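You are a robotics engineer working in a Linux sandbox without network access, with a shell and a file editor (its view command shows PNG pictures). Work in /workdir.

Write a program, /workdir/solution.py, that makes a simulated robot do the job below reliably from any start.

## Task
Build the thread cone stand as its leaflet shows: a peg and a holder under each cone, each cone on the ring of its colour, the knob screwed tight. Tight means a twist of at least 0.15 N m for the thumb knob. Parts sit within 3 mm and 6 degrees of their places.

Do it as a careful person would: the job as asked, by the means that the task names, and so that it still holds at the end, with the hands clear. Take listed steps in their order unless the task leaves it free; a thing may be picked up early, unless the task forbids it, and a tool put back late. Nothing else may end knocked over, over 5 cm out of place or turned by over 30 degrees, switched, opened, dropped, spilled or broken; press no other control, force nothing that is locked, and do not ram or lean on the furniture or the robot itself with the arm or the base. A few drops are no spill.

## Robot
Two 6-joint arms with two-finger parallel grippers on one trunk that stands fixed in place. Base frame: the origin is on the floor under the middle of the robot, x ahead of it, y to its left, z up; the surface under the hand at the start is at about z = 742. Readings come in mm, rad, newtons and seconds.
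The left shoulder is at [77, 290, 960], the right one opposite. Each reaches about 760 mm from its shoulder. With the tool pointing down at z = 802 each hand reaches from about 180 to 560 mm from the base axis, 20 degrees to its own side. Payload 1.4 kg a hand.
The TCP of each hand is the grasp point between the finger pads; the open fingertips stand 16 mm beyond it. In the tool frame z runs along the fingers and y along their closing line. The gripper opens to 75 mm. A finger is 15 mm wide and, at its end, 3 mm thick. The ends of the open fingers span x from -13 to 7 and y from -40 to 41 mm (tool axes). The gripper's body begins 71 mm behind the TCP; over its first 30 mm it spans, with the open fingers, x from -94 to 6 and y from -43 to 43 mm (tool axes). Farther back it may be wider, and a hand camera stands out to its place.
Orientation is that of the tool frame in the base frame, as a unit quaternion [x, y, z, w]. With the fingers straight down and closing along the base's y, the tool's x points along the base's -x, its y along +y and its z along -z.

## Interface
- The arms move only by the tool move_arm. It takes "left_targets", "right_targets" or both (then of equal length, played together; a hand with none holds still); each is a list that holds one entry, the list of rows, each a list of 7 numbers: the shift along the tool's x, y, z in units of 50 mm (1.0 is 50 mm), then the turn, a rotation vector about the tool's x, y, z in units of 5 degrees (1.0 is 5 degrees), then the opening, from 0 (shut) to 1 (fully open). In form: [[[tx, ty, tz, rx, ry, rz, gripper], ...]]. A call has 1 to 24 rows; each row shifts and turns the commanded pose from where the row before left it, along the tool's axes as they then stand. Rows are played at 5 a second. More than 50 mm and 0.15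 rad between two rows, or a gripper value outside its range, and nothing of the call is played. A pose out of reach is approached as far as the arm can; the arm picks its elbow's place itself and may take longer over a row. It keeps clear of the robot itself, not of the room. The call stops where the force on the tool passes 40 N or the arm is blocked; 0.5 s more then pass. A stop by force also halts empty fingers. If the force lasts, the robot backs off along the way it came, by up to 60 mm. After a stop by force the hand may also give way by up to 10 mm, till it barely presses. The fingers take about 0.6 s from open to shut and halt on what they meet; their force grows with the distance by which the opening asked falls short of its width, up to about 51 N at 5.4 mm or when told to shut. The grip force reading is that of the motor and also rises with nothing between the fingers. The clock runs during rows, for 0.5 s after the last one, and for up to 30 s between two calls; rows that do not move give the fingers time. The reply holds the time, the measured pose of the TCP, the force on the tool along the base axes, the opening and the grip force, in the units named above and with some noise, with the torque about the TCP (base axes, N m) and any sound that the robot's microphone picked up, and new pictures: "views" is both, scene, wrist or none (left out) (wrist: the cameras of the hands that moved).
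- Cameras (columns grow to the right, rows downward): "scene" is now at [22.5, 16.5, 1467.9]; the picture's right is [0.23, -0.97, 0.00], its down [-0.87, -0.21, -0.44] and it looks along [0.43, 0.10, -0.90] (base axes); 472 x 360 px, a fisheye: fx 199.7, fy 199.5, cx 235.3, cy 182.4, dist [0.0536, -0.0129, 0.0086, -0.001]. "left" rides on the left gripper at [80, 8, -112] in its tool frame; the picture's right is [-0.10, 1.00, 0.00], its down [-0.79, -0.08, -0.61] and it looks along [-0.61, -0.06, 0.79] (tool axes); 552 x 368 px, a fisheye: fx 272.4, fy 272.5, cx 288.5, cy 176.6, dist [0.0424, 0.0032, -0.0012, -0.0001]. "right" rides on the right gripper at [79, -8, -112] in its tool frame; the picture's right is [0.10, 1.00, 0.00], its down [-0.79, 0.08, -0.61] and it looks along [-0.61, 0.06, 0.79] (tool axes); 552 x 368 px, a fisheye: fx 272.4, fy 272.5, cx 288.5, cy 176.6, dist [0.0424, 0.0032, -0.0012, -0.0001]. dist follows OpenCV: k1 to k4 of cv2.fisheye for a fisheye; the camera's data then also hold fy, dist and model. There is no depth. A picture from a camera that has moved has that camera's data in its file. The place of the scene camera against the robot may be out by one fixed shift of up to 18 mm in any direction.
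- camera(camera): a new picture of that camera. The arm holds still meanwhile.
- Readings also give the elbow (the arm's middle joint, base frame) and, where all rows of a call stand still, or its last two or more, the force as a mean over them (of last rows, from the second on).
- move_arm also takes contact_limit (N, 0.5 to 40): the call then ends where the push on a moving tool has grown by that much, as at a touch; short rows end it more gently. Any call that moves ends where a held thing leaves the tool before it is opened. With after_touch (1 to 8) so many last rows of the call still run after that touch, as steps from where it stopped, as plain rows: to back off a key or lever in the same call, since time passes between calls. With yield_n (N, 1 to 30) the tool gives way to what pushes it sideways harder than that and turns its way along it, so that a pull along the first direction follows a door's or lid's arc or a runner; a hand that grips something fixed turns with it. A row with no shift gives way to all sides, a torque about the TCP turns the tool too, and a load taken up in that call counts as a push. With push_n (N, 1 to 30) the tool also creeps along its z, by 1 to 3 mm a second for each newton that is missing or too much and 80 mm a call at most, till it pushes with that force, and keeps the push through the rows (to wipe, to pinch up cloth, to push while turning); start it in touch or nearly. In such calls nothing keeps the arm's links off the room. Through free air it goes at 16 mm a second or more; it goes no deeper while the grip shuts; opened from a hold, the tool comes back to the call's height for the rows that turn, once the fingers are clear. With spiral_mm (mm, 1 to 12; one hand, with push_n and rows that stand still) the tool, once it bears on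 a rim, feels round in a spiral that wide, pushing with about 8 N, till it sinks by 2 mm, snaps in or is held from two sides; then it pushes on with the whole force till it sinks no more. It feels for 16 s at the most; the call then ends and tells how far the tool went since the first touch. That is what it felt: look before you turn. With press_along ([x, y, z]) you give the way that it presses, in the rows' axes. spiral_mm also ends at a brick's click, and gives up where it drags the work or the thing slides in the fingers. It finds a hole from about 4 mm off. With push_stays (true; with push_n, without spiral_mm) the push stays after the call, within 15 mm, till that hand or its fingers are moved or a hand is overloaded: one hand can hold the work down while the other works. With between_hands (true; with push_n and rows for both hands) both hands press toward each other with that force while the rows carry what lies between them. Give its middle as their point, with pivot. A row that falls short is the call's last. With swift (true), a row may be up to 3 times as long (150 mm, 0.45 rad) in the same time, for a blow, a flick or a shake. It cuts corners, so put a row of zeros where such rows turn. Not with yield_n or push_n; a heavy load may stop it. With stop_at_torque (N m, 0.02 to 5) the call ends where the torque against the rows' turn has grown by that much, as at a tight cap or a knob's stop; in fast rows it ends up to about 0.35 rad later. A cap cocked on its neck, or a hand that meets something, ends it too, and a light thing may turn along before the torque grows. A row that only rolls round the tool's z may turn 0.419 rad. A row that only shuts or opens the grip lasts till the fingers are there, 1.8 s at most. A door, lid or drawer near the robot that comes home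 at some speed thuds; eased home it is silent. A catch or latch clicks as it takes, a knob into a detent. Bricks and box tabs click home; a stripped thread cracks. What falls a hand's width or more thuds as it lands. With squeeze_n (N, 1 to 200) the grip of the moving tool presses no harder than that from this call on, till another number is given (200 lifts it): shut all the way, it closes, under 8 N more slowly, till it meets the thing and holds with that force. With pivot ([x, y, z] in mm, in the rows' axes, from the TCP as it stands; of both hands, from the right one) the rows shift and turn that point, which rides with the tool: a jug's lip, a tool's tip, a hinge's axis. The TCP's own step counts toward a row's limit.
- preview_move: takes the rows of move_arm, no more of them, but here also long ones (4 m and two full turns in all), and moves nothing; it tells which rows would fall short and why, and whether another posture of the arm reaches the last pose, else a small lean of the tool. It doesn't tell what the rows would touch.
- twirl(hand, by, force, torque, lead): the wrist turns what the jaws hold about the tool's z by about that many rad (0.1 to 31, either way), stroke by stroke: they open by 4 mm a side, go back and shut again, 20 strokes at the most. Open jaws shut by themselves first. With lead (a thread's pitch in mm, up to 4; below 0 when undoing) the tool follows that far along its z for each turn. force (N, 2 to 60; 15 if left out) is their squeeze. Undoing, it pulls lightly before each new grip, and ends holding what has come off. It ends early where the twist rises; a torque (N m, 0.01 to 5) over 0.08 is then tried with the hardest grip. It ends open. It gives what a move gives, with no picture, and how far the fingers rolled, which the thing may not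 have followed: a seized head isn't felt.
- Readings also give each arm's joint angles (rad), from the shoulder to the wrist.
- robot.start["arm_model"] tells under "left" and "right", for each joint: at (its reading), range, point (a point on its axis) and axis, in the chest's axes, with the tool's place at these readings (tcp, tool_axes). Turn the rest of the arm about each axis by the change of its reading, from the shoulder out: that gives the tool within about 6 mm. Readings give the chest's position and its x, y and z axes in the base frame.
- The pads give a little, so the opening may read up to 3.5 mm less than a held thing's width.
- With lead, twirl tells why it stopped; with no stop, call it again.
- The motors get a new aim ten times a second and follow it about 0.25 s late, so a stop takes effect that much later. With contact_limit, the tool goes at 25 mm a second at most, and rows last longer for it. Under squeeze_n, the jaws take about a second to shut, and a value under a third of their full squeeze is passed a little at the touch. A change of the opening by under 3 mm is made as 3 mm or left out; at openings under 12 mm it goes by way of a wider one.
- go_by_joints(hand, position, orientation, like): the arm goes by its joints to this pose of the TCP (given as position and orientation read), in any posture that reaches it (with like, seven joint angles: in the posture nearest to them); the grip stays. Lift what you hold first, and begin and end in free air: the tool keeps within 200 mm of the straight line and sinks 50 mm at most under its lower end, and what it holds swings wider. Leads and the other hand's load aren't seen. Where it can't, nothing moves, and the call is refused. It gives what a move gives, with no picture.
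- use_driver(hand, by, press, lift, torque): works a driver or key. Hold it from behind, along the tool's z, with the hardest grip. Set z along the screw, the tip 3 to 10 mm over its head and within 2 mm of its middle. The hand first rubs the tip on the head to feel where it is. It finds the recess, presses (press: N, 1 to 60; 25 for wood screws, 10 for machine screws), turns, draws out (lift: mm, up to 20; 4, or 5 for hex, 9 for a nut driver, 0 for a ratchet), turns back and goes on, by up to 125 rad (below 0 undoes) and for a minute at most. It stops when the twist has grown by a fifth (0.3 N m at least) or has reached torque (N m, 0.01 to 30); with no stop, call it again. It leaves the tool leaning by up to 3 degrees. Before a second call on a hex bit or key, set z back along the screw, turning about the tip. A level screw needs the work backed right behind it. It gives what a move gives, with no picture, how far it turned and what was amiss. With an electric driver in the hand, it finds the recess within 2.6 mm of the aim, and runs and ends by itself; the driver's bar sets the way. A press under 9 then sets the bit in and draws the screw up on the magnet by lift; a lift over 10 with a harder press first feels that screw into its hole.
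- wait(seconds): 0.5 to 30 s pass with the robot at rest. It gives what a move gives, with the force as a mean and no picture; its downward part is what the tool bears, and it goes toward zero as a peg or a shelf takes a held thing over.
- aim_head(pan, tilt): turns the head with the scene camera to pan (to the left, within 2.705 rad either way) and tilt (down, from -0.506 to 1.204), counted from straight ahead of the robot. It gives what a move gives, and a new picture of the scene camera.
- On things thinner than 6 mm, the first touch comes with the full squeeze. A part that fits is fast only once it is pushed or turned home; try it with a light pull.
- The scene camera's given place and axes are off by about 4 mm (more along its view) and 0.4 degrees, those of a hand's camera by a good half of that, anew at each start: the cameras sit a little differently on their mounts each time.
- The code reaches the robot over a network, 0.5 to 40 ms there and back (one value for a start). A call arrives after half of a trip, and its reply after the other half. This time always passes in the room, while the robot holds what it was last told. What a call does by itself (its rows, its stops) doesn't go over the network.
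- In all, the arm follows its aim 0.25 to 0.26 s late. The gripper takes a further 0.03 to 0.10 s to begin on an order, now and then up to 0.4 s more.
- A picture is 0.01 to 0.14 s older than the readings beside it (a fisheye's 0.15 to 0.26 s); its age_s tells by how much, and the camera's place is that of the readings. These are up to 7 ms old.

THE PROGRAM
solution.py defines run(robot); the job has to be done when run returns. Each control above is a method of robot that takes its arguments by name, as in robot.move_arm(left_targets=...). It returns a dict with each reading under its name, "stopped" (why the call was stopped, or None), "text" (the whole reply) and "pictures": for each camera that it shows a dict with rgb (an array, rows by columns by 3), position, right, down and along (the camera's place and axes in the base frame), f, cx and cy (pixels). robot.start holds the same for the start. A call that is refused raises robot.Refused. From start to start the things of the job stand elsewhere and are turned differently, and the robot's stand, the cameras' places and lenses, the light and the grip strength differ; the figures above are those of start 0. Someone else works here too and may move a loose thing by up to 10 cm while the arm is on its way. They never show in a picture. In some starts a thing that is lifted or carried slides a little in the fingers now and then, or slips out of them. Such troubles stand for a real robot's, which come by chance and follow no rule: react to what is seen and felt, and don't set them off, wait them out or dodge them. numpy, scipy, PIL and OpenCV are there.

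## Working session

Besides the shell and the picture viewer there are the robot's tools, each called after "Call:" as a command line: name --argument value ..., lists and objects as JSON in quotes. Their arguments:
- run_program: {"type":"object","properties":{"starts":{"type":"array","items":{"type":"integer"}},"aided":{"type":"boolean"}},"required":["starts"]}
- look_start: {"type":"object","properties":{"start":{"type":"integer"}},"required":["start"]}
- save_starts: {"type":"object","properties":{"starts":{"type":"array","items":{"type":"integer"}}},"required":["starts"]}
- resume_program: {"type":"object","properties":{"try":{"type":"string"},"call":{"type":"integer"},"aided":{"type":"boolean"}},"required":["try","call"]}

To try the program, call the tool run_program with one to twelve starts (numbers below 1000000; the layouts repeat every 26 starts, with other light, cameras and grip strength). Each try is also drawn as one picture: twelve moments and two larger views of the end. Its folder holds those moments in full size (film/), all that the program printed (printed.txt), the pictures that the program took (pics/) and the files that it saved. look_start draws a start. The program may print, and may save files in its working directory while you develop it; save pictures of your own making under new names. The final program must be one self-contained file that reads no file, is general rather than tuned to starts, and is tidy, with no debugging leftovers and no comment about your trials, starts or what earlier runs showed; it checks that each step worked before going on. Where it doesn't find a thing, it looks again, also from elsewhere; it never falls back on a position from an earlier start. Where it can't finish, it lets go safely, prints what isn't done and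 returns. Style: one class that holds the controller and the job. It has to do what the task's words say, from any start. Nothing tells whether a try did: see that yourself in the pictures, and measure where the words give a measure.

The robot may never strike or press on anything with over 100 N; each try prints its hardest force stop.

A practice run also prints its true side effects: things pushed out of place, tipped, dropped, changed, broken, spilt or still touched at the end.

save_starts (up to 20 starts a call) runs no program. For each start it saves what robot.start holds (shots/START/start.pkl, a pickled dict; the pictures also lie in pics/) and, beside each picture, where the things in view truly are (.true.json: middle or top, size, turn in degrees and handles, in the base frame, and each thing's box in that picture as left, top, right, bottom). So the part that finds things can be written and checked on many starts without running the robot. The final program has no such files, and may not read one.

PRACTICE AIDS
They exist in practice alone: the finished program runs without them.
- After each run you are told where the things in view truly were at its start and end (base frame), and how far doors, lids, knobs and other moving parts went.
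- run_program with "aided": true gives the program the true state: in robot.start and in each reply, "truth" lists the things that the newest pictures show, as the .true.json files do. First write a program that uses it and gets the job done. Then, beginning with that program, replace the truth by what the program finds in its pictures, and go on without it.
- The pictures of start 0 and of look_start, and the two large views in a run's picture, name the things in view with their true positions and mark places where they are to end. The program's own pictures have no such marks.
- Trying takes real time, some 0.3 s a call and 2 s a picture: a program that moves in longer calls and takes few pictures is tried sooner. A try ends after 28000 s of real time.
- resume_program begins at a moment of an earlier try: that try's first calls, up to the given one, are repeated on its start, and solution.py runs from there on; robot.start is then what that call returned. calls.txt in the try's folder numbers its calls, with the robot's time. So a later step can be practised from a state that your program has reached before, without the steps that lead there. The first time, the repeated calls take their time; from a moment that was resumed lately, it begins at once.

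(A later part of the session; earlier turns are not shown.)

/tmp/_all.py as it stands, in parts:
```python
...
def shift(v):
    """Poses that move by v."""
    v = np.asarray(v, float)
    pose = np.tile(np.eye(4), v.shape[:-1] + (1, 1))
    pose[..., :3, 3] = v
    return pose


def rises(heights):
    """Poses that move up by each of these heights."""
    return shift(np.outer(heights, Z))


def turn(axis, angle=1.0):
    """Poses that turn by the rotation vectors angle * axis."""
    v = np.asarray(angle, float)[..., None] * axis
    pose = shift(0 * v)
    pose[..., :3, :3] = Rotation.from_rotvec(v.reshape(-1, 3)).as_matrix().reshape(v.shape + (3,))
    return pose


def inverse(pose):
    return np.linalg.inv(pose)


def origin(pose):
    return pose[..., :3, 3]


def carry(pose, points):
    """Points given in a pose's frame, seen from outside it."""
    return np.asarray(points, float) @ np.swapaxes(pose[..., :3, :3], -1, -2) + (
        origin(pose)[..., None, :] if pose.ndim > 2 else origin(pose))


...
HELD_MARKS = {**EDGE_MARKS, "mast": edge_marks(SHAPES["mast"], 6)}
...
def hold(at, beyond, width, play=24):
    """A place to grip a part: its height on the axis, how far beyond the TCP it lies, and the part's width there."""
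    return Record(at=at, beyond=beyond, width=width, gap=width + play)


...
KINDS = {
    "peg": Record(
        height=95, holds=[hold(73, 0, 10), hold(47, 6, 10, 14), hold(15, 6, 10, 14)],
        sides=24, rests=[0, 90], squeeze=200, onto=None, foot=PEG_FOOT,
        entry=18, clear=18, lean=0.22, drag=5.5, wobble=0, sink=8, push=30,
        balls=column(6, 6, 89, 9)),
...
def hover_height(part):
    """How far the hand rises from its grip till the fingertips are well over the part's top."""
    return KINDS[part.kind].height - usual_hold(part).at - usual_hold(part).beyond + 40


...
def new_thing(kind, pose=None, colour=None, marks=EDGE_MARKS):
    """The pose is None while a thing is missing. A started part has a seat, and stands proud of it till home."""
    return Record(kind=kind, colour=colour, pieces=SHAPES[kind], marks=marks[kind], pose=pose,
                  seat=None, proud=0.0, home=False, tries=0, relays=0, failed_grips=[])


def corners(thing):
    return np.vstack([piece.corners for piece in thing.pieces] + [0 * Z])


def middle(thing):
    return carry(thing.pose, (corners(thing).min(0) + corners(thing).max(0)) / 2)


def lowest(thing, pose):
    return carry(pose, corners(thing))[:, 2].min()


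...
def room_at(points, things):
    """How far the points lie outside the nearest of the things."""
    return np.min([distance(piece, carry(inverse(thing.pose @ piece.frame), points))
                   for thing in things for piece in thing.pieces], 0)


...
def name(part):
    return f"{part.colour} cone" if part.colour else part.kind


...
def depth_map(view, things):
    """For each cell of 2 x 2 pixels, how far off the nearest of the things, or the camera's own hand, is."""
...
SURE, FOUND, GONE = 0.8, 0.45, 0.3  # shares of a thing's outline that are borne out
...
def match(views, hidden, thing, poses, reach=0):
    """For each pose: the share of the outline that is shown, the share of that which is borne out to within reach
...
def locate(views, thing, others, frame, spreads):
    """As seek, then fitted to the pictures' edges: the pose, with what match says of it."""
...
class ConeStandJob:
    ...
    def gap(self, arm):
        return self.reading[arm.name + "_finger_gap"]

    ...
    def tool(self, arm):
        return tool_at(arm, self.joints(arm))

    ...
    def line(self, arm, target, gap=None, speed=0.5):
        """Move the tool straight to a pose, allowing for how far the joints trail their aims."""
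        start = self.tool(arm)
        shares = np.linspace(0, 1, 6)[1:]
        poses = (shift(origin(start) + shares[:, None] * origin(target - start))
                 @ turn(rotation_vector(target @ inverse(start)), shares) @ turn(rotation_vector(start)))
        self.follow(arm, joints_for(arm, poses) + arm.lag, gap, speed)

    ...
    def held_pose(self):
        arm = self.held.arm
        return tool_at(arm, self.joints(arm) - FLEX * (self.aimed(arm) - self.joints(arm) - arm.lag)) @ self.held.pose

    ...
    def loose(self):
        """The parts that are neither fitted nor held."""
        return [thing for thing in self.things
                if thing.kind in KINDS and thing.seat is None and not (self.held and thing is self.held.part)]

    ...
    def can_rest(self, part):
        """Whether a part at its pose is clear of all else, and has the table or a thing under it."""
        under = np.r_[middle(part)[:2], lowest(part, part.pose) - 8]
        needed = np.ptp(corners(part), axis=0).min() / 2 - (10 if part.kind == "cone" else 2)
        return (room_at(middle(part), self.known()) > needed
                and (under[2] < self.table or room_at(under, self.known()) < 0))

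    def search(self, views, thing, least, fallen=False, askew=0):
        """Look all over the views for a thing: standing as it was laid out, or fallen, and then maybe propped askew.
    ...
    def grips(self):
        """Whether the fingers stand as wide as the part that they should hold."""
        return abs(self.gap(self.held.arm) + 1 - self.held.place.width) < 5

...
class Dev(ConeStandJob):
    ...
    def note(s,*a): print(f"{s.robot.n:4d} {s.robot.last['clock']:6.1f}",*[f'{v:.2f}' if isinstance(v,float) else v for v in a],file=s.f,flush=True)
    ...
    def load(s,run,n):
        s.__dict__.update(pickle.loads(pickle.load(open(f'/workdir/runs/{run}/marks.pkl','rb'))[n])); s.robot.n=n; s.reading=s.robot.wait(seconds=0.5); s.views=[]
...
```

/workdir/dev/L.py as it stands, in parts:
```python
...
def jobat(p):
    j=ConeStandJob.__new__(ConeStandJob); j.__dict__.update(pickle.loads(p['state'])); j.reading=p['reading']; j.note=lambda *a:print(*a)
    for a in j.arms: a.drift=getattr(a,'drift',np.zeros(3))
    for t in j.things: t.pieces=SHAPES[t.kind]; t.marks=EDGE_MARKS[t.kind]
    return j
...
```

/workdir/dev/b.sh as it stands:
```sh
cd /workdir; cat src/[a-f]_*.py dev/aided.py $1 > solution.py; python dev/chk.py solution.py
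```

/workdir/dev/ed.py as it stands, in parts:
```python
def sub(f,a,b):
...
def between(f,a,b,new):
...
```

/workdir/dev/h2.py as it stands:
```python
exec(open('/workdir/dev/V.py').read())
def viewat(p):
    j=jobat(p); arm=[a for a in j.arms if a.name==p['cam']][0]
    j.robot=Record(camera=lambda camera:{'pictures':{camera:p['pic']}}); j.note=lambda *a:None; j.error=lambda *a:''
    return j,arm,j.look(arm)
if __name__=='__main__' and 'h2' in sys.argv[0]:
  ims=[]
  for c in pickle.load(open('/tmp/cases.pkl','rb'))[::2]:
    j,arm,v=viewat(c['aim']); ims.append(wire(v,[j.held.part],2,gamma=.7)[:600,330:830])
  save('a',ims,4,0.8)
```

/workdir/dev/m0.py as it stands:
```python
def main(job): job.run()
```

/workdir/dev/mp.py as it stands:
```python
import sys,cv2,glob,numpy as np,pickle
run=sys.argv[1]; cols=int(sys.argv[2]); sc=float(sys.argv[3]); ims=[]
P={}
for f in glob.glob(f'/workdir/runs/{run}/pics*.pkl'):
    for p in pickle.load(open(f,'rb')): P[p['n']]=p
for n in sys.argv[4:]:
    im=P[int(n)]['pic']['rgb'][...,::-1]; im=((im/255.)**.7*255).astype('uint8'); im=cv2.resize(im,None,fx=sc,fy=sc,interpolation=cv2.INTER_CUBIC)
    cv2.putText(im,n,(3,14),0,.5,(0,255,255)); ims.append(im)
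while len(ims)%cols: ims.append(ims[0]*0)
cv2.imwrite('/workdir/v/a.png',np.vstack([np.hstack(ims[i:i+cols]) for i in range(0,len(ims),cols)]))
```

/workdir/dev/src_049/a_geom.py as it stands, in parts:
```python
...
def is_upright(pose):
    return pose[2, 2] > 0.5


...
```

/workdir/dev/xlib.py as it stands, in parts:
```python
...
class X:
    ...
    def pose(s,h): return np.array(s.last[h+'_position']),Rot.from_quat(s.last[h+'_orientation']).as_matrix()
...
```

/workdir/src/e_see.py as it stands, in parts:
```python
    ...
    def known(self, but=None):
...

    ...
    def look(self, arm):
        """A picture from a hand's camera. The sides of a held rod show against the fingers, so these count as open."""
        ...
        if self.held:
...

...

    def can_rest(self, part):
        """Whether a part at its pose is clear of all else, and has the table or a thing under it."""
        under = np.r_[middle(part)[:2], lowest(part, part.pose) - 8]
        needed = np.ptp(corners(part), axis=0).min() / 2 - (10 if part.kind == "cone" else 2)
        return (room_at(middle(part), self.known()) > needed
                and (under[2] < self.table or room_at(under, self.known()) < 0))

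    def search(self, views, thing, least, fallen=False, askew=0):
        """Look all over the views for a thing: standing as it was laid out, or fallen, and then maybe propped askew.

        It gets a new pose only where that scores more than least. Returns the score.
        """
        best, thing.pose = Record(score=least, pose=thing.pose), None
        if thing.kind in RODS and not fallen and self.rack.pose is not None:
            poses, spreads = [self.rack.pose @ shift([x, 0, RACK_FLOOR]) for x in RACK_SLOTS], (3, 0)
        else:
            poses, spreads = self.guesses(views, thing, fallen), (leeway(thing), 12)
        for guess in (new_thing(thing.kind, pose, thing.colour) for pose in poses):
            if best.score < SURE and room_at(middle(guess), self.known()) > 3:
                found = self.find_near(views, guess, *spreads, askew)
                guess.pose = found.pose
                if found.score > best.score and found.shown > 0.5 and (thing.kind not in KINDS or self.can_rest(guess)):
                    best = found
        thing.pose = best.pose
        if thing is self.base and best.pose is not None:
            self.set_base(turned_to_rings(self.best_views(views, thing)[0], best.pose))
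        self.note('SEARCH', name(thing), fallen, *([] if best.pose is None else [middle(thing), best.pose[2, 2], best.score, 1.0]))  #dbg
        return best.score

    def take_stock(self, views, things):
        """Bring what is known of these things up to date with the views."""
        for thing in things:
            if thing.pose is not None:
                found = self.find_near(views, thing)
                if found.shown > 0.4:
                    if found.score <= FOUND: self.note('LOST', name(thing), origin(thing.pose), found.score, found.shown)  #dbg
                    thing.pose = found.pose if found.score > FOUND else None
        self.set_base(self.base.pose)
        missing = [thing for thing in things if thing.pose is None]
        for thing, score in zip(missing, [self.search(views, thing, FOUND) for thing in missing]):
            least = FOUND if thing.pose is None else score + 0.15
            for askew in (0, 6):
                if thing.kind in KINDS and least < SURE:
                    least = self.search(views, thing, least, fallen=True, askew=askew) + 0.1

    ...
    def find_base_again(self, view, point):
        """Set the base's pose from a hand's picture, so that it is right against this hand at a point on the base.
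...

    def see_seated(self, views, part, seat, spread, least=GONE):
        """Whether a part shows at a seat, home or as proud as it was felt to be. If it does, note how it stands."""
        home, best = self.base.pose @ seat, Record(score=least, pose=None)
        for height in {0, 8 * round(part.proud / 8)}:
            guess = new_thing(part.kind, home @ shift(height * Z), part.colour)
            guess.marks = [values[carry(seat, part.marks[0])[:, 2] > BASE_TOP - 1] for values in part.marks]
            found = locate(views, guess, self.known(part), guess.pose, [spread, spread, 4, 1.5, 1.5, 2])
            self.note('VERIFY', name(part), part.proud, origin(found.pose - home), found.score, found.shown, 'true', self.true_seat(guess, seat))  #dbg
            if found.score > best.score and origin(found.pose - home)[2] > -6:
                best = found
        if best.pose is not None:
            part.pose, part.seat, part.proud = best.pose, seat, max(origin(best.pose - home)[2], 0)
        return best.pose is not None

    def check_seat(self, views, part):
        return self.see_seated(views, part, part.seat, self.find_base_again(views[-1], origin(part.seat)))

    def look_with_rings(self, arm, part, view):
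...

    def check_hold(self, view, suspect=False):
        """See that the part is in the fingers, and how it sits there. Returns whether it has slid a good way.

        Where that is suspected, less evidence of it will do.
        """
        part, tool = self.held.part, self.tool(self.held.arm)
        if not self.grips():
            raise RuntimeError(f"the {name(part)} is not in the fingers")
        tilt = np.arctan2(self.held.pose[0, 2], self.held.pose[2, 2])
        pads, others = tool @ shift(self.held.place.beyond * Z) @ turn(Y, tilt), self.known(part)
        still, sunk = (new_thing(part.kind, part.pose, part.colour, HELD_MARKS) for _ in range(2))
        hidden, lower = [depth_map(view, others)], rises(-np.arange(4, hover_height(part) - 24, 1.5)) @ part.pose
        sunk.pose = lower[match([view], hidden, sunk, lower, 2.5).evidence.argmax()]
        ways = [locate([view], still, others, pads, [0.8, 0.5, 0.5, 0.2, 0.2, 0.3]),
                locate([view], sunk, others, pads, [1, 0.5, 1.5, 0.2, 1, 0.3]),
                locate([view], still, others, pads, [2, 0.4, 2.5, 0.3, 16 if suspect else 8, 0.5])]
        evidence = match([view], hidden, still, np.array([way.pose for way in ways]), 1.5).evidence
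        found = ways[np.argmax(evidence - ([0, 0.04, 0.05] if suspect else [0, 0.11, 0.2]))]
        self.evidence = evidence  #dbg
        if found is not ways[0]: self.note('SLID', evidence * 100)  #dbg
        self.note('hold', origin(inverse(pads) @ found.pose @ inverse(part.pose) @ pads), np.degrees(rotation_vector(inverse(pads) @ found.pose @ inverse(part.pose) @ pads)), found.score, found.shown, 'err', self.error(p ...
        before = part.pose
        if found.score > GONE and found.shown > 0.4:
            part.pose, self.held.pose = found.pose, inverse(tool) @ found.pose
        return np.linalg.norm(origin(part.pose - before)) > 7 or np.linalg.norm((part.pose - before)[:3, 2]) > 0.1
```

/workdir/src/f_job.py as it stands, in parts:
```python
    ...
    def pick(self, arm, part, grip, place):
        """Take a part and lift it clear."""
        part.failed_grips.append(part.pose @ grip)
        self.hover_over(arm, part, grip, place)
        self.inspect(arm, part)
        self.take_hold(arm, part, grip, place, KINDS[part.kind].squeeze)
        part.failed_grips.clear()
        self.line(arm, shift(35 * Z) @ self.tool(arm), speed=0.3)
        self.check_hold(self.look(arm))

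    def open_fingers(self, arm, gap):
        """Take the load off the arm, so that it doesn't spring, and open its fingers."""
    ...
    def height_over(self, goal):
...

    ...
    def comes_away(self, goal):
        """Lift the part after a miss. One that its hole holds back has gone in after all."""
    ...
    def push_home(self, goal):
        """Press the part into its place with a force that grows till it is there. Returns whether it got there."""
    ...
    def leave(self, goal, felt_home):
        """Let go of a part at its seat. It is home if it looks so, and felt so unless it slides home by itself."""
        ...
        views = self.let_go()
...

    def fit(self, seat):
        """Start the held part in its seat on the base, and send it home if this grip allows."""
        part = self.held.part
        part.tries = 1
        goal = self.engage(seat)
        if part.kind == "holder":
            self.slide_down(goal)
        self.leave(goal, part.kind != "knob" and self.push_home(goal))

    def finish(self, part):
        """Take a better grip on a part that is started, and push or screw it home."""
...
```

```bash
cd /workdir; cat dev/ed.py; cp -r src dev/src_054; cat > /tmp/e1.py <<'E'
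import re
p='/workdir/src/e_see.py'; s=open(p).read()
a=s.index("        tilt = np.arctan2(self.held.pose[0, 2], self.held.pose[2, 2])\n"); b=s.index("        self.evidence = evidence  #dbg")
s=s[:a]+'''        tilt = np.arctan2(self.held.pose[0, 2], self.held.pose[2, 2])
        pads, others = tool @ shift(self.held.place.beyond * Z) @ turn(Y, tilt), self.known(part)
        carried = tool @ inverse(self.held.source @ self.held.grip)
        lower = carried @ rises(-np.arange(0, min(hover_height(part) - 24, 40), 6)) @ self.held.source
        still, *sunk = (new_thing(part.kind, pose, part.colour, HELD_MARKS) for pose in (part.pose, *lower))
        ways = [locate([view], still, others, pads, [0.8, 0.5, 0.5, 0.2, 0.2, 0.3]),
                locate([view], still, others, pads, [2, 0.4, 2.5, 0.3, 16 if suspect else 8, 0.5])]
        ways += [locate([view], guess, others, pads, [1, 0.5, 2, 0.2, 1, 0.3]) for guess in sunk]
        poses = np.array([way.pose for way in ways])
        doubts = np.repeat([0, 0.03, 0.04] if suspect else [0, 0.18, 0.11], [1, 1, len(sunk)])
        doubts += 0.15 * np.linalg.norm((poses - lower[0])[:, :3, 2], axis=1)
        evidence = match([view], [depth_map(view, others)], still, poses, 1.5).evidence
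        found = ways[np.argmax(evidence - doubts)]
'''+s[b:]
s=s.replace('''    def see_seated(self, views, part, seat, spread, least=GONE):''','''    def see_seated(self, views, part, seat, spread, least):''')
s=s.replace('''        return self.see_seated(views, part, part.seat, self.find_base_again(views[-1], origin(part.seat)))
''','''        """Whether a started part shows at its seat. A peg shows but faintly against the base."""
        spread = self.find_base_again(views[-1], origin(part.seat))
        return self.see_seated(views, part, part.seat, spread, GONE if part.kind == "peg" else FOUND)
''')
open(p,'w').write(s)
p='/workdir/src/f_job.py'; s=open(p).read()
s=s.replace('''        self.check_hold(self.look(arm))

    def open_fingers''','''        if self.check_hold(self.look(arm)) and self.height_over(self.held.source) < 12:
            part.pose, self.held = self.held.source, None
            self.open_fingers(arm, place.gap)
            self.line(arm, shift(hover_height(part) * Z) @ part.pose @ grip)
            raise RuntimeError(f"the {name(part)} slid back to where it was")

    def open_fingers''')
s=s.replace('''        self.leave(goal, part.kind != "knob" and self.push_home(goal))

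    def finish''','''        felt_home = part.kind != "knob" and self.push_home(goal)
        if np.hypot(*origin(self.held_pose() - goal)[:2]) > 20:
            part.seat = None
            self.comes_away(goal)
            raise RuntimeError(f"the {name(part)} went down beside its seat")
        self.leave(goal, felt_home)

    def finish''')
open(p,'w').write(s)
E
python /tmp/e1.py; diff -r dev/src_054 src | grep -c '^[<>]'; cat > dev/u5.py <<'E'
exec(open('/workdir/dev/h2.py').read())
from multiprocessing import Pool
idx=pickle.load(open('/tmp/hold.pkl','rb'))
def one(c):
    j,arm,v=viewat(pickle.load(open(c['f'],'rb'))); part=j.held.part
    if not hasattr(j.held,'source') or j.held.source is None: return None
    sl=j.check_hold(v,c['missed'])
    return dict(c,e2=carry(part.pose,KINDS[part.kind].height/2*Z)-c['true'],t2=np.degrees(np.arccos(part.pose[2,2].clip(-1,1))),sl=sl,h=origin(part.pose-j.held.source)[2])
if __name__=='__main__':
    R=[r for r in Pool(2).map(one,idx) if r]; N=np.linalg.norm
    for k in KINDS:
        S=[r for r in R if r['kind']==k and N(r['e0'])<7]; print(k,len(S),np.sqrt(np.mean([r['e1']**2 for r in S],0)).round(2).tolist(),np.sqrt(np.mean([r['e2']**2 for r in S],0)).round(2).tolist())
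    for r in R:
        if N(r['e2'])>7 or N(r['e2']-r['e1'])>2.5 or r['sl']: print(r['f'][10:-4],r['kind'],r['missed'],r['e0'],r['e1'],r['e2'],round(r['t2']),r['tilt'],r['sl'],round(r['h']))
E
time python dev/u5.py
```

```text
def sub(f,a,b):
    f='/workdir/'+(f if '/' in f else 'src/'+f+'.py'); s=open(f).read(); assert s.count(a)==1,(f,a,s.count(a)); open(f,'w').write(s.replace(a,b,1))
def between(f,a,b,new):
    f='/workdir/'+(f if '/' in f else 'src/'+f+'.py'); s=open(f).read(); i=s.index(a); j=s.index(b,i+1) if b else len(s); open(f,'w').write(s[:i]+new+s[j:])
34
peg 75 [1.82, 1.77, 1.55] [1.82, 1.67, 1.55]
mast 39 [1.62, 1.56, 1.71] [1.63, 1.58, 1.67]
holder 75 [1.53, 1.54, 1.43] [1.53, 1.54, 1.45]
cone 134 [1.68, 1.61, 2.16] [1.68, 1.61, 1.13]
cross 21 [1.63, 2.07, 0.97] [1.62, 2.08, 0.98]
knob 130 [1.53, 2.04, 2.14] [1.54, 2.05, 2.15]
044_start160_348 cone False [-0.2 -2.8  8.6] [-0.7 -1.6  6.5] [ 4.6 -2.1  0.9] 97 105 False 21
044_start160_511 cone False [6.6 0.7 1.6] [7.2 0.3 1.6] [7.1 0.3 1.6] 1 1 False 31
044_start169_268 cone False [ 0.1 -2.7  0.9] [ -0.1  -2.5 -21.3] [ 0.1 -2.7  0.9] 96 96 False 28
047_start131_131 knob False [3.2 5.  0.3] [ 3.9  5.8 -0. ] [ 3.9  5.9 -0. ] 89 90 False 17
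047_start131_214 knob True [ 0.6 -0.5  1. ] [-0.4 -0.4 -0.3] [-0.4 -0.3 -0.3] 11 1 True 222
047_start131_255 knob True [-0.1  2.2  0.7] [-0.1  2.2  0.7] [0.7 2.5 2.1] 8 9 True 226
047_start218_410 knob True [-2.  -0.4 -2.9] [-3.1 -1.  -2.4] [-3.2 -1.  -2.4] 11 180 True 225
048_start152_225 knob True [ 1.3 -2.1 -0.1] [ 1.3 -2.2 -0.1] [ 1.2 -2.2  0.6] 7 0 True 243
048_start152_245 knob True [-1.4  1.4 -0.3] [-1.2  0.4  1.6] [-1.2  0.4  1.6] 11 0 True 240
050_start222_61 peg False [-2.9  4.4 -1. ] [-2.7  4.6 -0.8] [-2.7  2.4  1.1] 2 1 False 32
050_start222_63 peg False [-1.9  3.1 -1.3] [-2.   3.3 -1.1] [-0.8  0.4 -0.1] 3 0 False 49
051_start121_365 cone False [ 0.6 -3.5  9.2] [ 0.1 -3.8  9. ] [ 0.1 -3.8  9. ] 1 3 False 117
051_start121_454 cone False [-10.4   1.5  32.2] [-7.3  1.2 26.1] [-6.4 -0.4 14.2] 2 1 True 12
051_start121_456 cone False [-0.7  2.3 25.7] [-0.7  2.3 25.4] [-0.7  2.4 25.4] 1 5 False 92
051_start121_463 cone True [-0.4  5.2 24.9] [-0.7  6.8 22.8] [-0.9  6.9 20.8] 5 3 True 84
051_start121_469 cone True [-0.5 10.2 21.8] [-0.7  5.1 23.7] [-0.7  5.1 23.7] 8 3 True 91
051_start121_471 cone True [-0.8  2.5 24.3] [-0.6  2.6 24.5] [-0.6  2.6 24.5] 1 5 False 90
051_start121_476 cone True [-0.1  9.3 25.4] [-0.4  9.6 25.6] [-0.4  9.6 25.6] 0 4 False 90
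051_start121_488 cone True [-1.6  4.7 24.2] [-1.4  4.8 21.8] [-1.4  2.3 23.9] 3 3 False 88
051_start121_494 cone True [-0.9  9.1 21.3] [-1.4 10.8 18.9] [-1.3 10.9 18.7] 5 3 True 85
051_start121_500 cone True [-0.9 10.3 18.6] [-1.4 12.4 15.1] [-1.3 12.4 15.1] 6 6 True 88
051_start121_540 cone False [-5.5  2.1 30.1] [-4.7  1.3 13.2] [-3.   0.8  5.4] 2 0 True 5
051_start121_542 cone False [-0.7  1.6 13. ] [-1.   1.7 12.7] [-0.7  0.3  5.7] 1 2 True 83
054_start155_182 mast False [ 1.1 -0.9 27.4] [ 0.6 -1.2 27.3] [ 0.6 -1.2 27.3] 1 1 False 30
054_start155_184 mast False [ 2.3 -1.3 27.1] [ 1.6 -1.4 16.8] [ 1.2 -1.4 -3. ] 1 1 True 12
054_start155_186 mast False [ 1.4 -2.  16.8] [ 0.2 -2.2 17.6] [ 0.2 -2.2 17.6] 1 1 False 40
054_start155_192 mast True [-2.6 -1.3 18.3] [38.7  6.4 31.1] [-2.3 -1.  13.2] 1 1 False 35
054_start155_194 mast True [-8.9 48.4 -4.9] [-9.2 48.3 -4.8] [-0.1 -2.3 -1.3] 43 42 True 71
054_start155_200 mast True [-9.3 49.  -5.1] [-10.   48.8  -9.7] [-0.1 -1.3 -2. ] 43 42 True 68
054_start155_207 mast True [-8.9 50.2 -9.9] [-9.2 50.1 -9.8] [ 0.9 -0.2 -2.8] 42 41 True 69
054_start155_215 mast True [-10.   48.4  -9. ] [-10.2  48.2  -9. ] [-0.5  0.6  1.7] 42 41 True 73
054_start155_223 mast True [-9.8 49.  -8.6] [-9.9 48.9 -8.6] [-0.2  1.8  2.3] 42 41 True 74
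054_start155_244 mast True [-8.8 50.8 -8.6] [-8.9 50.7 -8.6] [0.9 3.6 2.1] 42 41 True 79
054_start155_253 mast True [-10.4  45.5  -6. ] [-10.4  44.7  -6.2] [-0.3 -1.5 -3.3] 39 38 True 62
054_start155_260 mast True [-10.2  46.3  -6.5] [-10.2  46.2  -6.6] [-0.3  0.  -3.7] 39 38 True 61
054_start155_268 mast True [-9.  45.7 -5.9] [-9.  45.6 -5.9] [0.3 2.1 1.6] 39 38 True 66
054_start155_275 mast True [-9.5 46.9 -5.7] [-9.7 47.  -5.8] [ 0.2  0.8 -3. ] 39 38 True 61
054_start155_282 mast True [-10.3  45.1  -6.6] [-10.4  44.9  -6.7] [-0.3 -1.1 -3.6] 39 38 True 60
054_start155_291 mast True [-9.  47.6 -6.6] [-9.  47.8 -6.7] [0.5 4.1 1.6] 39 38 True 67
054_start155_298 mast True [-10.7  44.4  -6.7] [-10.6  44.2  -6.7] [-0.5 -1.7 -3.7] 39 38 True 60
054_start155_318 mast True [-8.7 42.4 -2.8] [-8.9 43.  -2.7] [  3.1 -11.3  -0.6] 42 34 True 70
054_start155_328 mast True [-9.9 39.2 -0.1] [-9.6 38.2 -0.2] [  2.7 -16.5   2.4] 42 32 True 63
054_start155_718 cone False [7.  0.7 1.2] [6.5 0.9 2.9] [6.5 1.  2.9] 2 2 False 19
real	2m21.081s
user	4m9.099s
sys	0m3.085s
```

```bash
cd /workdir; cat > dev/u6.py <<'E'
exec(open('/workdir/dev/h2.py').read())
from multiprocessing import Pool
idx=pickle.load(open('/tmp/hold.pkl','rb'))
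def one(c):
    j,arm,v=viewat(pickle.load(open(c['f'],'rb'))); part=j.held.part; tool=j.tool(arm)
    d=origin(part.pose-j.held.source)
    if np.hypot(*d[:2])>15 or d[2]>45: return None
    tilt=np.arctan2(j.held.pose[0,2],j.held.pose[2,2]); pads,others=tool@shift(j.held.place.beyond*Z)@turn(Y,tilt),j.known(part); hidden=[depth_map(v,others)]
    def f(P,sp): return locate([v],new_thing(part.kind,P,part.colour,HELD_MARKS),others,pads,sp)
    ways=[f(part.pose,[0.8,0.5,0.5,0.2,0.2,0.3]),f(j.held.source,[2,2,1,1,1,.3]),f(shift(-d[2]*Z)@part.pose,[1,.5,1,.2,1,.3]),f(shift(-d[2]*Z)@part.pose,[4,1,1,1,2,.3])]
    ev=match([v],hidden,new_thing(part.kind,part.pose,part.colour,HELD_MARKS),np.array([w.pose for w in ways]),1.5).evidence
    return dict(c,ev=ev,d=d,sc=np.array([w.score for w in ways]),err=np.array([carry(w.pose,KINDS[part.kind].height/2*Z)-c['true'] for w in ways]),gap=j.gap(arm))
if __name__=='__main__':
    R=[r for r in Pool(2).map(one,idx) if r]; N=np.linalg.norm
    for k in KINDS:
        S=[r for r in R if r['kind']==k and N(r['e0'])<15]; print(k,len(S),np.max([r['ev'][1:]-r['ev'][0] for r in S],0)*100,np.max([r['sc'][1:]-r['sc'][0] for r in S],0)*100,np.percentile([r['d'][2] for r in S],[0,10,50,100]),np.percentile([r['gap'] for r in S],[0,10,50,100]))
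    for r in R:
        if N(r['e0'])>15: print(r['f'][10:-4],r['d'],r['ev']*100,r['sc']*100,r['err'].ravel(),r['gap'])
E
time python dev/u6.py; grep -A3 -E "gripped" runs/051_start121/notes.txt | grep -E "^ (45[0-9]|53[0-9]|54[0-9]) " | cut -c1-170
```

```text
peg 37 [ -9.8 -21.1  -6. ] [17.6  0.7 18.1] [24.5 26.7 28.3 35. ] [8.4 8.5 8.7 9.1]
mast 18 [-27.2 -27.9 -27.1] [-11.6 -17.6 -12. ] [24.3 25.  27.9 32.3] [17.  17.  17.1 17.3]
holder 37 [-43.  -45.5 -42.6] [-44.9 -52.1 -42.7] [22.7 25.9 30.  36. ] [40.3 40.6 41.3 42.1]
cone 90 [13.  13.3 13.8] [ 0.5 -0.6  1.5] [ 7.7 17.1 25.7 33.1] [40.9 42.8 44.3 57.1]
cross 11 [-59.4 -67.6 -54.1] [-66.8 -75.  -59.8] [26.7 26.8 31.7 32.7] [26.9 26.9 27.1 27.4]
knob 35 [11.9 12.7 12.7] [17.5 17.7 17.7] [12.9 19.3 30.4 34.2] [28.5 28.7 28.8 29. ]
051_start121_454 [-0.7  0.4 30.1] [ 8.4 55.1 32.1 55. ] [40.4 95.2 71.8 95.2] [-12.5   2.9  32.2  -2.1   0.3   3.3  -4.5   1.5   2.6  -1.9   0.3   2.4] 37.7
051_start121_540 [ 0.7 -1.  29.9] [17.3 57.5 37.3 57.4] [49.8 95.6 77.2 95.7] [-3.2  1.5 30.4 -2.1  0.5  1.4 -3.2  1.8  0.3 -1.9  0.6  0.8] 38.8
054_start155_182 [-2.6  1.3 30. ] [36.8 47.8 47.3 47.8] [67.3 85.  84.5 84.8] [ 0.6 -1.2 27.3  1.  -1.2 -2.9  1.  -1.1 -3.4  0.5 -1.1 -2.7] 17.1
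 452  784.5 gripped [ 0.2  0.2 -2.7] 37.70 17.50
 454  786.5 SLID [ 7.3 13.6 29.7]
 454  786.5 hold [ 0.8  0.1 -6.2] [ 0.3 -5.6  0. ] 0.70 0.87 err [-10.4   1.5  32.2] tilt 2.1/1 -> [-7.3  1.2 26.1] tilt 4.9/1 gap 37.70
 454  786.5 bring blue cone 27.93 [ 0.1 -1.   0. ]
 538  922.7 gripped [ 0.4  0.2 -1.9] 38.80 16.40
 540  924.7 SLID [15.7 38.9 28.6]
 540  924.7 hold [  0.1  -0.  -17. ] [ 0.4 -2.1 -0. ] 0.83 0.86 err [-5.5  2.1 30.1] tilt 2.0/0 -> [-4.7  1.3 13.2] tilt 2.7/0 gap 38.80
 540  924.7 bring blue cone 29.40 [ 0.1 -1.   0. ]
real	0m44.353s
user	1m16.931s
sys	0m1.867s
```

```bash
cd /workdir; cat > /tmp/e1.py <<'E'
import sys; sys.path.insert(0,'/workdir/dev')
from ed import *
between('e_see','    def check_hold(','        self.evidence = evidence  #dbg','''    def hold_guesses(self, suspect):
        """How the held part may sit: as it did, turned, lower than it was gripped, or still standing where it stood.

        Each guess is a pose, its spreads and the evidence that it needs, which is less where a slide is suspected.
        """
        part, source = self.held.part, self.held.source
        carried = self.tool(self.held.arm) @ inverse(source @ self.held.grip)
        yield part.pose, [0.8, 0.5, 0.5, 0.2, 0.2, 0.3], 0
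        yield part.pose, [2, 0.4, 2.5, 0.3, 16 if suspect else 8, 0.5], 0.03 if suspect else 0.18
        for depth in np.arange(0, min(hover_height(part) - 24, 40), 6):
            yield carried @ shift(-depth * Z) @ source, [1 + depth / 12, 0.5, 2, 0.2, 1, 0.3], 0.04 if suspect else 0.11
        if is_upright(source) and np.linalg.norm(origin(part.pose - source)) < 40:
            yield source, [2, 2, 1, 1, 1, 0.3], 0

    def check_hold(self, view, suspect=False):
        """See that the part is in the fingers, and how it sits there. Returns whether it has slid a good way."""
        part, tool = self.held.part, self.tool(self.held.arm)
        if not self.grips():
            raise RuntimeError(f"the {name(part)} is not in the fingers")
        tilt = np.arctan2(self.held.pose[0, 2], self.held.pose[2, 2])
        pads, others = tool @ shift(self.held.place.beyond * Z) @ turn(Y, tilt), self.known(part)
        ways, evidence, hidden = [], [], [depth_map(view, others)]
        for pose, spreads, needed in self.hold_guesses(suspect):
            guess = new_thing(part.kind, pose, part.colour, HELD_MARKS)
            ways.append(locate([view], guess, others, pads, spreads))
            turned = np.linalg.norm((ways[-1].pose - tool @ inverse(self.held.grip))[:3, 2])
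            evidence.append(match([view], hidden, guess, ways[-1].pose[None], 1.5).evidence[0] - needed - 0.15 * turned)
        found = ways[np.argmax(evidence)]
''')
sub('e_see',"self.note('SLID', evidence * 100)","self.note('SLID', np.array(evidence) * 100)")
sub('f_job','''        if self.check_hold(self.look(arm)) and self.height_over(self.held.source) < 12:
            part.pose, self.held = self.held.source, None
''','''        source = self.held.source
        if self.check_hold(self.look(arm)) and is_upright(source) and self.height_over(source) < 10:
            part.pose, self.held = source, None
''')
sub('f_job','''self.line(arm, shift(hover_height(part) * Z) @ part.pose @ grip)
            raise RuntimeError(f"the {name(part)} slid back to where it was")''','''self.line(arm, shift(hover_height(part) * Z) @ source @ grip)
            raise RuntimeError(f"the {name(part)} slid back to where it stood")''')
E
python /tmp/e1.py; sed -i "s/sl=j.check_hold(v,c\['missed'\])/sl=j.check_hold(v,c['missed'] or np.linalg.norm(origin(j.held.pose@j.held.grip))>7)/" dev/u5.py; python dev/u5.py | grep -v "054_start155_[23]"; grep -n -A3 "def is_upright" src/a_geom.py
```

```text
peg 75 [1.82, 1.77, 1.55] [1.84, 1.72, 3.48]
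mast 39 [1.62, 1.56, 1.71] [1.62, 1.58, 1.62]
holder 75 [1.53, 1.54, 1.43] [1.53, 1.54, 1.45]
cone 134 [1.68, 1.61, 2.16] [1.68, 1.61, 1.13]
cross 21 [1.63, 2.07, 0.97] [1.62, 2.08, 0.98]
knob 130 [1.53, 2.04, 2.14] [3.41, 2.61, 2.21]
044_start160_348 cone False [-0.2 -2.8  8.6] [-0.7 -1.6  6.5] [ 4.6 -2.1  0.9] 97 105 False 21
044_start160_511 cone False [6.6 0.7 1.6] [7.2 0.3 1.6] [7.1 0.3 1.6] 1 1 False 31
044_start169_268 cone False [ 0.1 -2.7  0.9] [ -0.1  -2.5 -21.3] [ 0.1 -2.7  0.9] 96 96 False 28
047_start131_131 knob False [3.2 5.  0.3] [ 3.9  5.8 -0. ] [ 3.9  5.9 -0. ] 89 90 False 17
047_start131_214 knob True [ 0.6 -0.5  1. ] [-0.4 -0.4 -0.3] [11.5 -0.3  3. ] 1 1 True 225
047_start131_216 knob True [ 2.4  3.3 -0.6] [ 2.3  4.1 -0.6] [11.9  5.9  4.2] 10 10 True 235
047_start131_238 knob True [1.7 3.  0.7] [1.5 3.  0.8] [13.3  5.5  7.1] 11 8 True 233
047_start131_255 knob True [-0.1  2.2  0.7] [-0.1  2.2  0.7] [0.7 2.5 2.1] 8 9 True 226
047_start165_181 knob True [-0.3  1.5 -2.8] [-0.5  1.4 -3. ] [10.6  1.2 -1.8] 2 180 True 218
047_start218_177 knob True [ 0.8  2.8 -2.1] [ 0.6  2.7 -2.3] [ 9.2  7.  -0.9] 1 180 True 226
047_start218_199 knob True [-0.4  1.1 -1.8] [-0.6  1.  -1.8] [ 4.6  3.5 -0.9] 1 180 False 223
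047_start218_216 knob True [ 1.2  2.5 -2. ] [ 1.   2.5 -2.1] [10.1  6.9 -0.5] 1 179 True 225
047_start218_232 knob True [-0.4  2.  -2.2] [-0.6  2.  -2.3] [ 8.3  6.3 -0.9] 1 179 True 221
047_start218_250 knob True [ 0.2  3.  -1.6] [ 0.   2.9 -1.6] [ 9.3  7.3 -0.3] 1 179 True 222
047_start218_284 knob True [-0.4  2.4 -2.6] [-0.5  2.3 -2.6] [ 9.   7.  -1.1] 1 180 True 224
047_start218_410 knob True [-2.  -0.4 -2.9] [-3.1 -1.  -2.4] [ 7.2  4.2 -1.5] 1 180 True 226
047_start218_526 knob True [-1.5  0.7 -1.9] [-1.7  0.7 -1.9] [9.5 6.  1. ] 1 177 True 220
047_start218_597 knob True [-2.   0.2 -2.7] [-2.1  0.2 -2.7] [9.1 5.6 0.9] 1 178 True 222
048_start152_225 knob True [ 1.3 -2.1 -0.1] [ 1.3 -2.2 -0.1] [ 1.2 -2.2  0.6] 7 0 True 243
048_start152_245 knob True [-1.4  1.4 -0.3] [-1.2  0.4  1.6] [-1.2  0.4  1.6] 11 0 True 240
050_start222_61 peg False [-2.9  4.4 -1. ] [-2.7  4.6 -0.8] [-2.7  2.4  1.1] 2 1 False 32
050_start222_63 peg False [-1.9  3.1 -1.3] [-2.   3.3 -1.1] [-0.2 -1.1 -1.5] 2 0 False 47
051_start121_365 cone False [ 0.6 -3.5  9.2] [ 0.1 -3.8  9. ] [ 0.1 -3.8  9. ] 1 3 False 117
051_start121_454 cone False [-10.4   1.5  32.2] [-7.3  1.2 26.1] [-2.1  0.3  3.3] 1 1 True 1
051_start121_456 cone False [-0.7  2.3 25.7] [-0.7  2.3 25.4] [ 0.5 -2.3 -3.5] 5 5 True 64
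051_start121_463 cone True [-0.4  5.2 24.9] [-0.7  6.8 22.8] [-0.4 -2.1 -5.3] 4 3 True 58
051_start121_469 cone True [-0.5 10.2 21.8] [-0.7  5.1 23.7] [-0.  -2.  -6.2] 1 3 True 60
051_start121_471 cone True [-0.8  2.5 24.3] [-0.6  2.6 24.5] [-0.5  1.  -4.6] 9 5 True 62
051_start121_476 cone True [-0.1  9.3 25.4] [-0.4  9.6 25.6] [ 0.1  6.8 -4.5] 10 4 True 61
051_start121_488 cone True [-1.6  4.7 24.2] [-1.4  4.8 21.8] [ 0.3  2.1 -6.7] 9 3 True 58
051_start121_494 cone True [-0.9  9.1 21.3] [-1.4 10.8 18.9] [ 1.   8.1 -4.2] 10 3 True 63
051_start121_500 cone True [-0.9 10.3 18.6] [-1.4 12.4 15.1] [-1.2 11.7 11.6] 6 6 True 84
051_start121_540 cone False [-5.5  2.1 30.1] [-4.7  1.3 13.2] [-2.1  0.5  1.4] 1 0 True 1
051_start121_542 cone False [-0.7  1.6 13. ] [-1.   1.7 12.7] [ 0.5 -1.7 -4.5] 3 2 True 73
051_start154_463 cone False [-3.4  0.5  6.1] [-3.1 -0.8  5.6] [-3.1  1.9 -0.3] 0 0 False 120
051_start155_152 peg False [-2.4 -0.5  3.7] [-1.2  0.2 -1.1] [  2.9   3.4 -26.9] 0 2 True 1
054_start155_182 mast False [ 1.1 -0.9 27.4] [ 0.6 -1.2 27.3] [ 1.  -1.2 -2.9] 0 1 True 0
054_start155_184 mast False [ 2.3 -1.3 27.1] [ 1.6 -1.4 16.8] [ 3.7 -1.  -4.5] 1 1 True 10
054_start155_186 mast False [ 1.4 -2.  16.8] [ 0.2 -2.2 17.6] [-1.2 -2.2 -1.5] 1 1 True 21
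054_start155_192 mast True [-2.6 -1.3 18.3] [38.7  6.4 31.1] [-1.9 -1.1 -2.1] 1 1 True 20
054_start155_194 mast True [-8.9 48.4 -4.9] [-9.2 48.3 -4.8] [ 0.3 -3.9 -5.1] 43 42 True 67
054_start155_718 cone False [7.  0.7 1.2] [6.5 0.9 2.9] [6.5 1.  2.9] 2 2 False 19
73:def is_upright(pose):
74-    return pose[2, 2] > 0.5
75-
76-
```

```bash
cd /workdir; cat > /tmp/e1.py <<'E'
import sys; sys.path.insert(0,'/workdir/dev')
from ed import *
between('e_see','        ways, evidence, hidden = [], [],','        self.evidence = evidence  #dbg','''        starts, spreads, needed = zip(*self.hold_guesses(suspect))
        guesses = [new_thing(part.kind, pose, part.colour, HELD_MARKS) for pose in starts]
        ways = [locate([view], guess, others, pads, spread) for guess, spread in zip(guesses, spreads)]
        poses = np.array([way.pose for way in ways])
        turned = np.linalg.norm((poses - tool @ inverse(self.held.grip))[:, :3, 2], axis=1)
        evidence = match([view], [depth_map(view, others)], guesses[0], poses, 1.5).evidence
        found = ways[np.argmax(evidence - needed - 0.15 * turned)]
''')
sub('e_see',"[1 + depth / 12, 0.5, 2, 0.2, 1, 0.3], 0.04 if suspect else 0.11","[aside, 0.5, 2, 0.2, 1, 0.3], 0.04 if suspect else 0.11")
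sub('e_see',"""min(hover_height(part) - 24, 40), 6):
""","""min(hover_height(part) - 24, 40), 6):
            aside = max(depth / 10, 1)
""")
sub('e_see',"yield source, [2, 2, 1, 1, 1, 0.3], 0\n","yield source, [2, 2, 1, 1, 1, 0.3], 0.04\n")
E
python /tmp/e1.py; python dev/u5.py | grep -v "054_start155_[23]"
```

```text
peg 75 [1.82, 1.77, 1.55] [1.82, 1.67, 1.55]
mast 39 [1.62, 1.56, 1.71] [1.63, 1.58, 1.67]
holder 75 [1.53, 1.54, 1.43] [1.53, 1.54, 1.45]
cone 134 [1.68, 1.61, 2.16] [1.68, 1.61, 1.13]
cross 21 [1.63, 2.07, 0.97] [1.62, 2.08, 0.98]
knob 130 [1.53, 2.04, 2.14] [1.54, 2.05, 2.15]
044_start160_348 cone False [-0.2 -2.8  8.6] [-0.7 -1.6  6.5] [ 4.6 -2.1  0.9] 97 105 False 21
044_start160_511 cone False [6.6 0.7 1.6] [7.2 0.3 1.6] [7.1 0.3 1.6] 1 1 False 31
044_start169_268 cone False [ 0.1 -2.7  0.9] [ -0.1  -2.5 -21.3] [ 0.1 -2.7  0.9] 96 96 False 28
047_start131_131 knob False [3.2 5.  0.3] [ 3.9  5.8 -0. ] [ 3.9  5.9 -0. ] 89 90 False 17
047_start131_214 knob True [ 0.6 -0.5  1. ] [-0.4 -0.4 -0.3] [-0.4 -0.3 -0.3] 11 1 True 222
047_start131_255 knob True [-0.1  2.2  0.7] [-0.1  2.2  0.7] [0.7 2.5 2.1] 8 9 True 226
047_start218_410 knob True [-2.  -0.4 -2.9] [-3.1 -1.  -2.4] [-3.2 -1.  -2.4] 11 180 True 225
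048_start152_225 knob True [ 1.3 -2.1 -0.1] [ 1.3 -2.2 -0.1] [ 1.2 -2.2  0.6] 7 0 True 243
048_start152_245 knob True [-1.4  1.4 -0.3] [-1.2  0.4  1.6] [-1.2  0.4  1.6] 11 0 True 240
050_start222_61 peg False [-2.9  4.4 -1. ] [-2.7  4.6 -0.8] [-2.7  2.4  1.1] 2 1 False 32
050_start222_63 peg False [-1.9  3.1 -1.3] [-2.   3.3 -1.1] [-0.8  0.4 -0.1] 3 0 False 49
051_start121_365 cone False [ 0.6 -3.5  9.2] [ 0.1 -3.8  9. ] [ 0.1 -3.8  9. ] 1 3 False 117
051_start121_454 cone False [-10.4   1.5  32.2] [-7.3  1.2 26.1] [-2.1  0.3  3.3] 1 1 True 1
051_start121_456 cone False [-0.7  2.3 25.7] [-0.7  2.3 25.4] [ 0.5 -2.3 -3.3] 5 5 True 64
051_start121_463 cone True [-0.4  5.2 24.9] [-0.7  6.8 22.8] [-0.4 -2.1 -5. ] 4 3 True 58
051_start121_469 cone True [-0.5 10.2 21.8] [-0.7  5.1 23.7] [-0.4  0.5 -5.6] 3 3 True 61
051_start121_471 cone True [-0.8  2.5 24.3] [-0.6  2.6 24.5] [-0.5  1.  -4.5] 9 5 True 62
051_start121_476 cone True [-0.1  9.3 25.4] [-0.4  9.6 25.6] [-0.4  7.7  4.7] 8 4 True 70
051_start121_488 cone True [-1.6  4.7 24.2] [-1.4  4.8 21.8] [ 0.3  2.1 -6.5] 9 3 True 58
051_start121_494 cone True [-0.9  9.1 21.3] [-1.4 10.8 18.9] [-1.2  9.5  7.1] 8 3 True 74
051_start121_500 cone True [-0.9 10.3 18.6] [-1.4 12.4 15.1] [-1.2 11.9 12.9] 6 6 True 85
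051_start121_540 cone False [-5.5  2.1 30.1] [-4.7  1.3 13.2] [-2.1  0.5  1.4] 1 0 True 1
051_start121_542 cone False [-0.7  1.6 13. ] [-1.   1.7 12.7] [ 0.4 -1.7 -4.4] 3 2 True 73
054_start155_182 mast False [ 1.1 -0.9 27.4] [ 0.6 -1.2 27.3] [ 1.  -1.2 -2.9] 0 1 True 0
054_start155_184 mast False [ 2.3 -1.3 27.1] [ 1.6 -1.4 16.8] [ 1.2 -1.4 -3. ] 1 1 True 12
054_start155_186 mast False [ 1.4 -2.  16.8] [ 0.2 -2.2 17.6] [ 0.2 -2.2 17.6] 1 1 False 40
054_start155_192 mast True [-2.6 -1.3 18.3] [38.7  6.4 31.1] [-2.4 -1.  13.3] 1 1 False 35
054_start155_194 mast True [-8.9 48.4 -4.9] [-9.2 48.3 -4.8] [ 0.3 -3.9 -5. ] 43 42 True 67
054_start155_718 cone False [7.  0.7 1.2] [6.5 0.9 2.9] [6.5 1.  2.9] 2 2 False 19
```

```bash
cd /workdir; grep -E "=====.*cone|gripped|TROUBLE|RELAY" runs/051_start121/notes.txt | awk '$1>340 && $1<620' | cut -c1-120; python - <<'E'
import glob,re,numpy as np
o=[]
for f in sorted(glob.glob('/workdir/runs/0[3-9]*/notes.txt')):
    if f.split('/')[-2]<'035': continue
    k=None
    for l in open(f):
        if '=====' in l or 'RELAY' in l: k=re.search(r'===== \w+ cone (\w+) (\S+)',l) if 'FINISH' not in l else None
        if k and ' gripped ' in l: o.append((float(k[2]),float(l.split()[-2]),f.split('/')[-2]))
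for t in sorted({a for a,_,_ in o}): print(t,sum(a==t for a,_,_ in o),sorted(b for a,b,_ in o if a==t)[:8],np.median([b for a,b,_ in o if a==t]))
print([x for x in o if x[1]<40.5])
E
python dev/mp.py 051_start121 4 0.62 454 456 540 542
```

```text
 353  615.7 ===== red cone left 60.00 35.60 [ 421.2 -286.4  742. ] red
 361  637.5 gripped [-0.8  0.2 -1.2] 42.80 16.30
 386  667.2 ===== FINISH red cone left 20.00 26.74
 391  678.7 gripped [-0.7 -0.4 -2.1] 44.90 15.90
 408  696.5 ===== blue cone right -20.00 38.88 [264.4 -46.3 742. ] blue
 415  714.3 gripped [-1.4  0.1 -1.2] 44.50 15.90
 416  716.9 TROUBLE the right arm was stopped: stopped in row 6 (right hand): the held thing left the tool; the commande
 425  728.6 TROUBLE the right arm could not get where it was sent
 446  765.6 ===== blue cone right -20.00 38.75 [255.4 -43.8 775.2] blue
 452  784.5 gripped [ 0.2  0.2 -2.7] 37.70 17.50
 500  851.1 TROUBLE the blue cone did not go in
 531  903.3 ===== blue cone right -20.00 38.83 [282.5 -55.8 773.1] blue
 538  922.7 gripped [ 0.4  0.2 -1.9] 38.80 16.40
 560  950.3 ===== FINISH blue cone right -20.00 23.35
 566  960.2 gripped [ 1.1 -0.7 -2.6] 45.20 17.10
 583  977.8 ===== yellow cone left 40.00 43.29 [ 430.9 -168.8  742. ] yellow
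 590  996.6 gripped [-4.  -0.2 -2.5] 44.90 16.60
 615 1027.0 ===== FINISH yellow cone left 10.00 29.04
-20.0 11 [37.7, 38.8, 44.1, 44.2, 44.5, 44.6, 44.6, 44.9] 44.6
-10.0 10 [43.5, 44.1, 44.6, 44.6, 44.9, 45.1, 45.2, 45.4] 45.0
0.0 13 [44.4, 44.6, 45.0, 45.1, 45.2, 45.2, 45.3, 45.4] 45.3
10.0 44 [43.4, 43.5, 43.6, 43.7, 44.0, 44.0, 44.1, 44.2] 45.0
20.0 28 [43.8, 43.9, 44.0, 44.2, 44.2, 44.5, 44.5, 44.5] 45.0
30.0 3 [43.4, 44.8, 44.9] 44.8
35.0 46 [43.4, 43.5, 43.6, 43.7, 43.7, 43.7, 43.8, 43.9] 44.3
40.0 5 [42.8, 43.1, 44.5, 44.5, 44.9] 44.5
45.0 8 [43.0, 43.0, 43.7, 43.7, 44.0, 44.4, 44.5, 44.5] 43.85
50.0 14 [43.2, 43.4, 43.6, 43.7, 43.7, 43.8, 43.9, 43.9] 43.9
60.0 25 [42.2, 42.5, 42.5, 42.6, 42.8, 42.9, 42.9, 43.0] 43.2
65.0 25 [42.2, 42.2, 42.2, 42.3, 42.3, 42.3, 42.6, 42.7] 42.9
[(-20.0, 37.7, '051_start121'), (-20.0, 38.8, '051_start121')]
```

View /workdir/v/a.png

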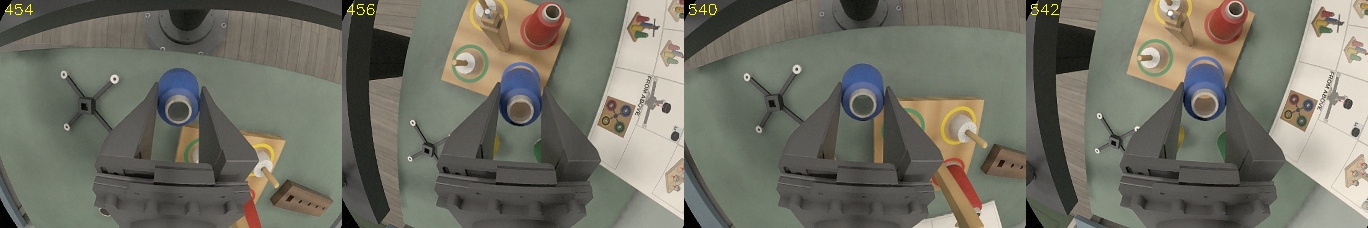

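```bash
cd /workdir; cat > /tmp/e1.py <<'E'
import sys; sys.path.insert(0,'/workdir/dev')
from ed import *
between('e_see','    def can_rest(','    def search(','''    def can_rest(self, thing):
        """Whether a part at its pose is clear of all else, and has the table or a thing under it."""
        under, others = np.r_[middle(thing)[:2], lowest(thing, thing.pose) - 8], self.known(thing)
        needed = np.ptp(corners(thing), axis=0).min() / 2 - (10 if thing.kind == "cone" else 2)
        return thing.kind not in KINDS or (room_at(middle(thing), others) > needed
                                           and (under[2] < self.table or room_at(under, others) < 0))

''')
sub('e_see',"and (thing.kind not in KINDS or self.can_rest(guess)):","and self.can_rest(guess):")
sub('e_see',"missing = [thing for thing in things if thing.pose is None]\n        for thing, score","missing = [thing for thing in things if thing.pose is None or not self.can_rest(thing)]\n        for thing, score")
sub('f_job',"        part.failed_grips.clear()\n        self.line(arm, shift(35","        self.line(arm, shift(35")
sub('f_job','''slid back to where it stood")
''','''slid back to where it stood")
        part.failed_grips.clear()
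''')
E
python /tmp/e1.py; cat > dev/u7.py <<'E'
exec(open('/workdir/dev/h2.py').read())
n=0
for f in sorted(glob.glob('/workdir/runs/0[45]*/marks.pkl')):
    last=None
    for k,s in pickle.load(open(f,'rb')).items():
        j=jobat(dict(state=s,reading=None))
        if j.held: continue
        n+=1; bad=[(name(t),origin(t.pose).round().tolist()) for t in j.loose() if t.pose is not None and not j.can_rest(t)]
        if bad and bad!=last: print(f.split('/')[-2],k,bad)
        last=bad
print(n)
E
python dev/u7.py; sh dev/b.sh dev/m0.py; sed -n 24,42p src/f_job.py
```

```text
051_start121 446 [('blue cone', [255.0, -44.0, 775.0])]
051_start121 531 [('blue cone', [283.0, -56.0, 773.0])]
300
unused time
        """Take a part and lift it clear."""
        part.failed_grips.append(part.pose @ grip)
        self.hover_over(arm, part, grip, place)
        self.inspect(arm, part)
        self.take_hold(arm, part, grip, place, KINDS[part.kind].squeeze)
        self.line(arm, shift(35 * Z) @ self.tool(arm), speed=0.3)
        source = self.held.source
        if self.check_hold(self.look(arm)) and is_upright(source) and self.height_over(source) < 10:
            part.pose, self.held = source, None
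            self.open_fingers(arm, place.gap)
            self.line(arm, shift(hover_height(part) * Z) @ source @ grip)
            raise RuntimeError(f"the {name(part)} slid back to where it stood")
        part.failed_grips.clear()

    def open_fingers(self, arm, gap):
        """Take the load off the arm, so that it doesn't spring, and open its fingers."""
        self.move(arm, [self.joints(arm)], hold=0)
        self.move(arm, [self.joints(arm)], gap, hold=3)
        arm.lag = np.zeros(6)
```

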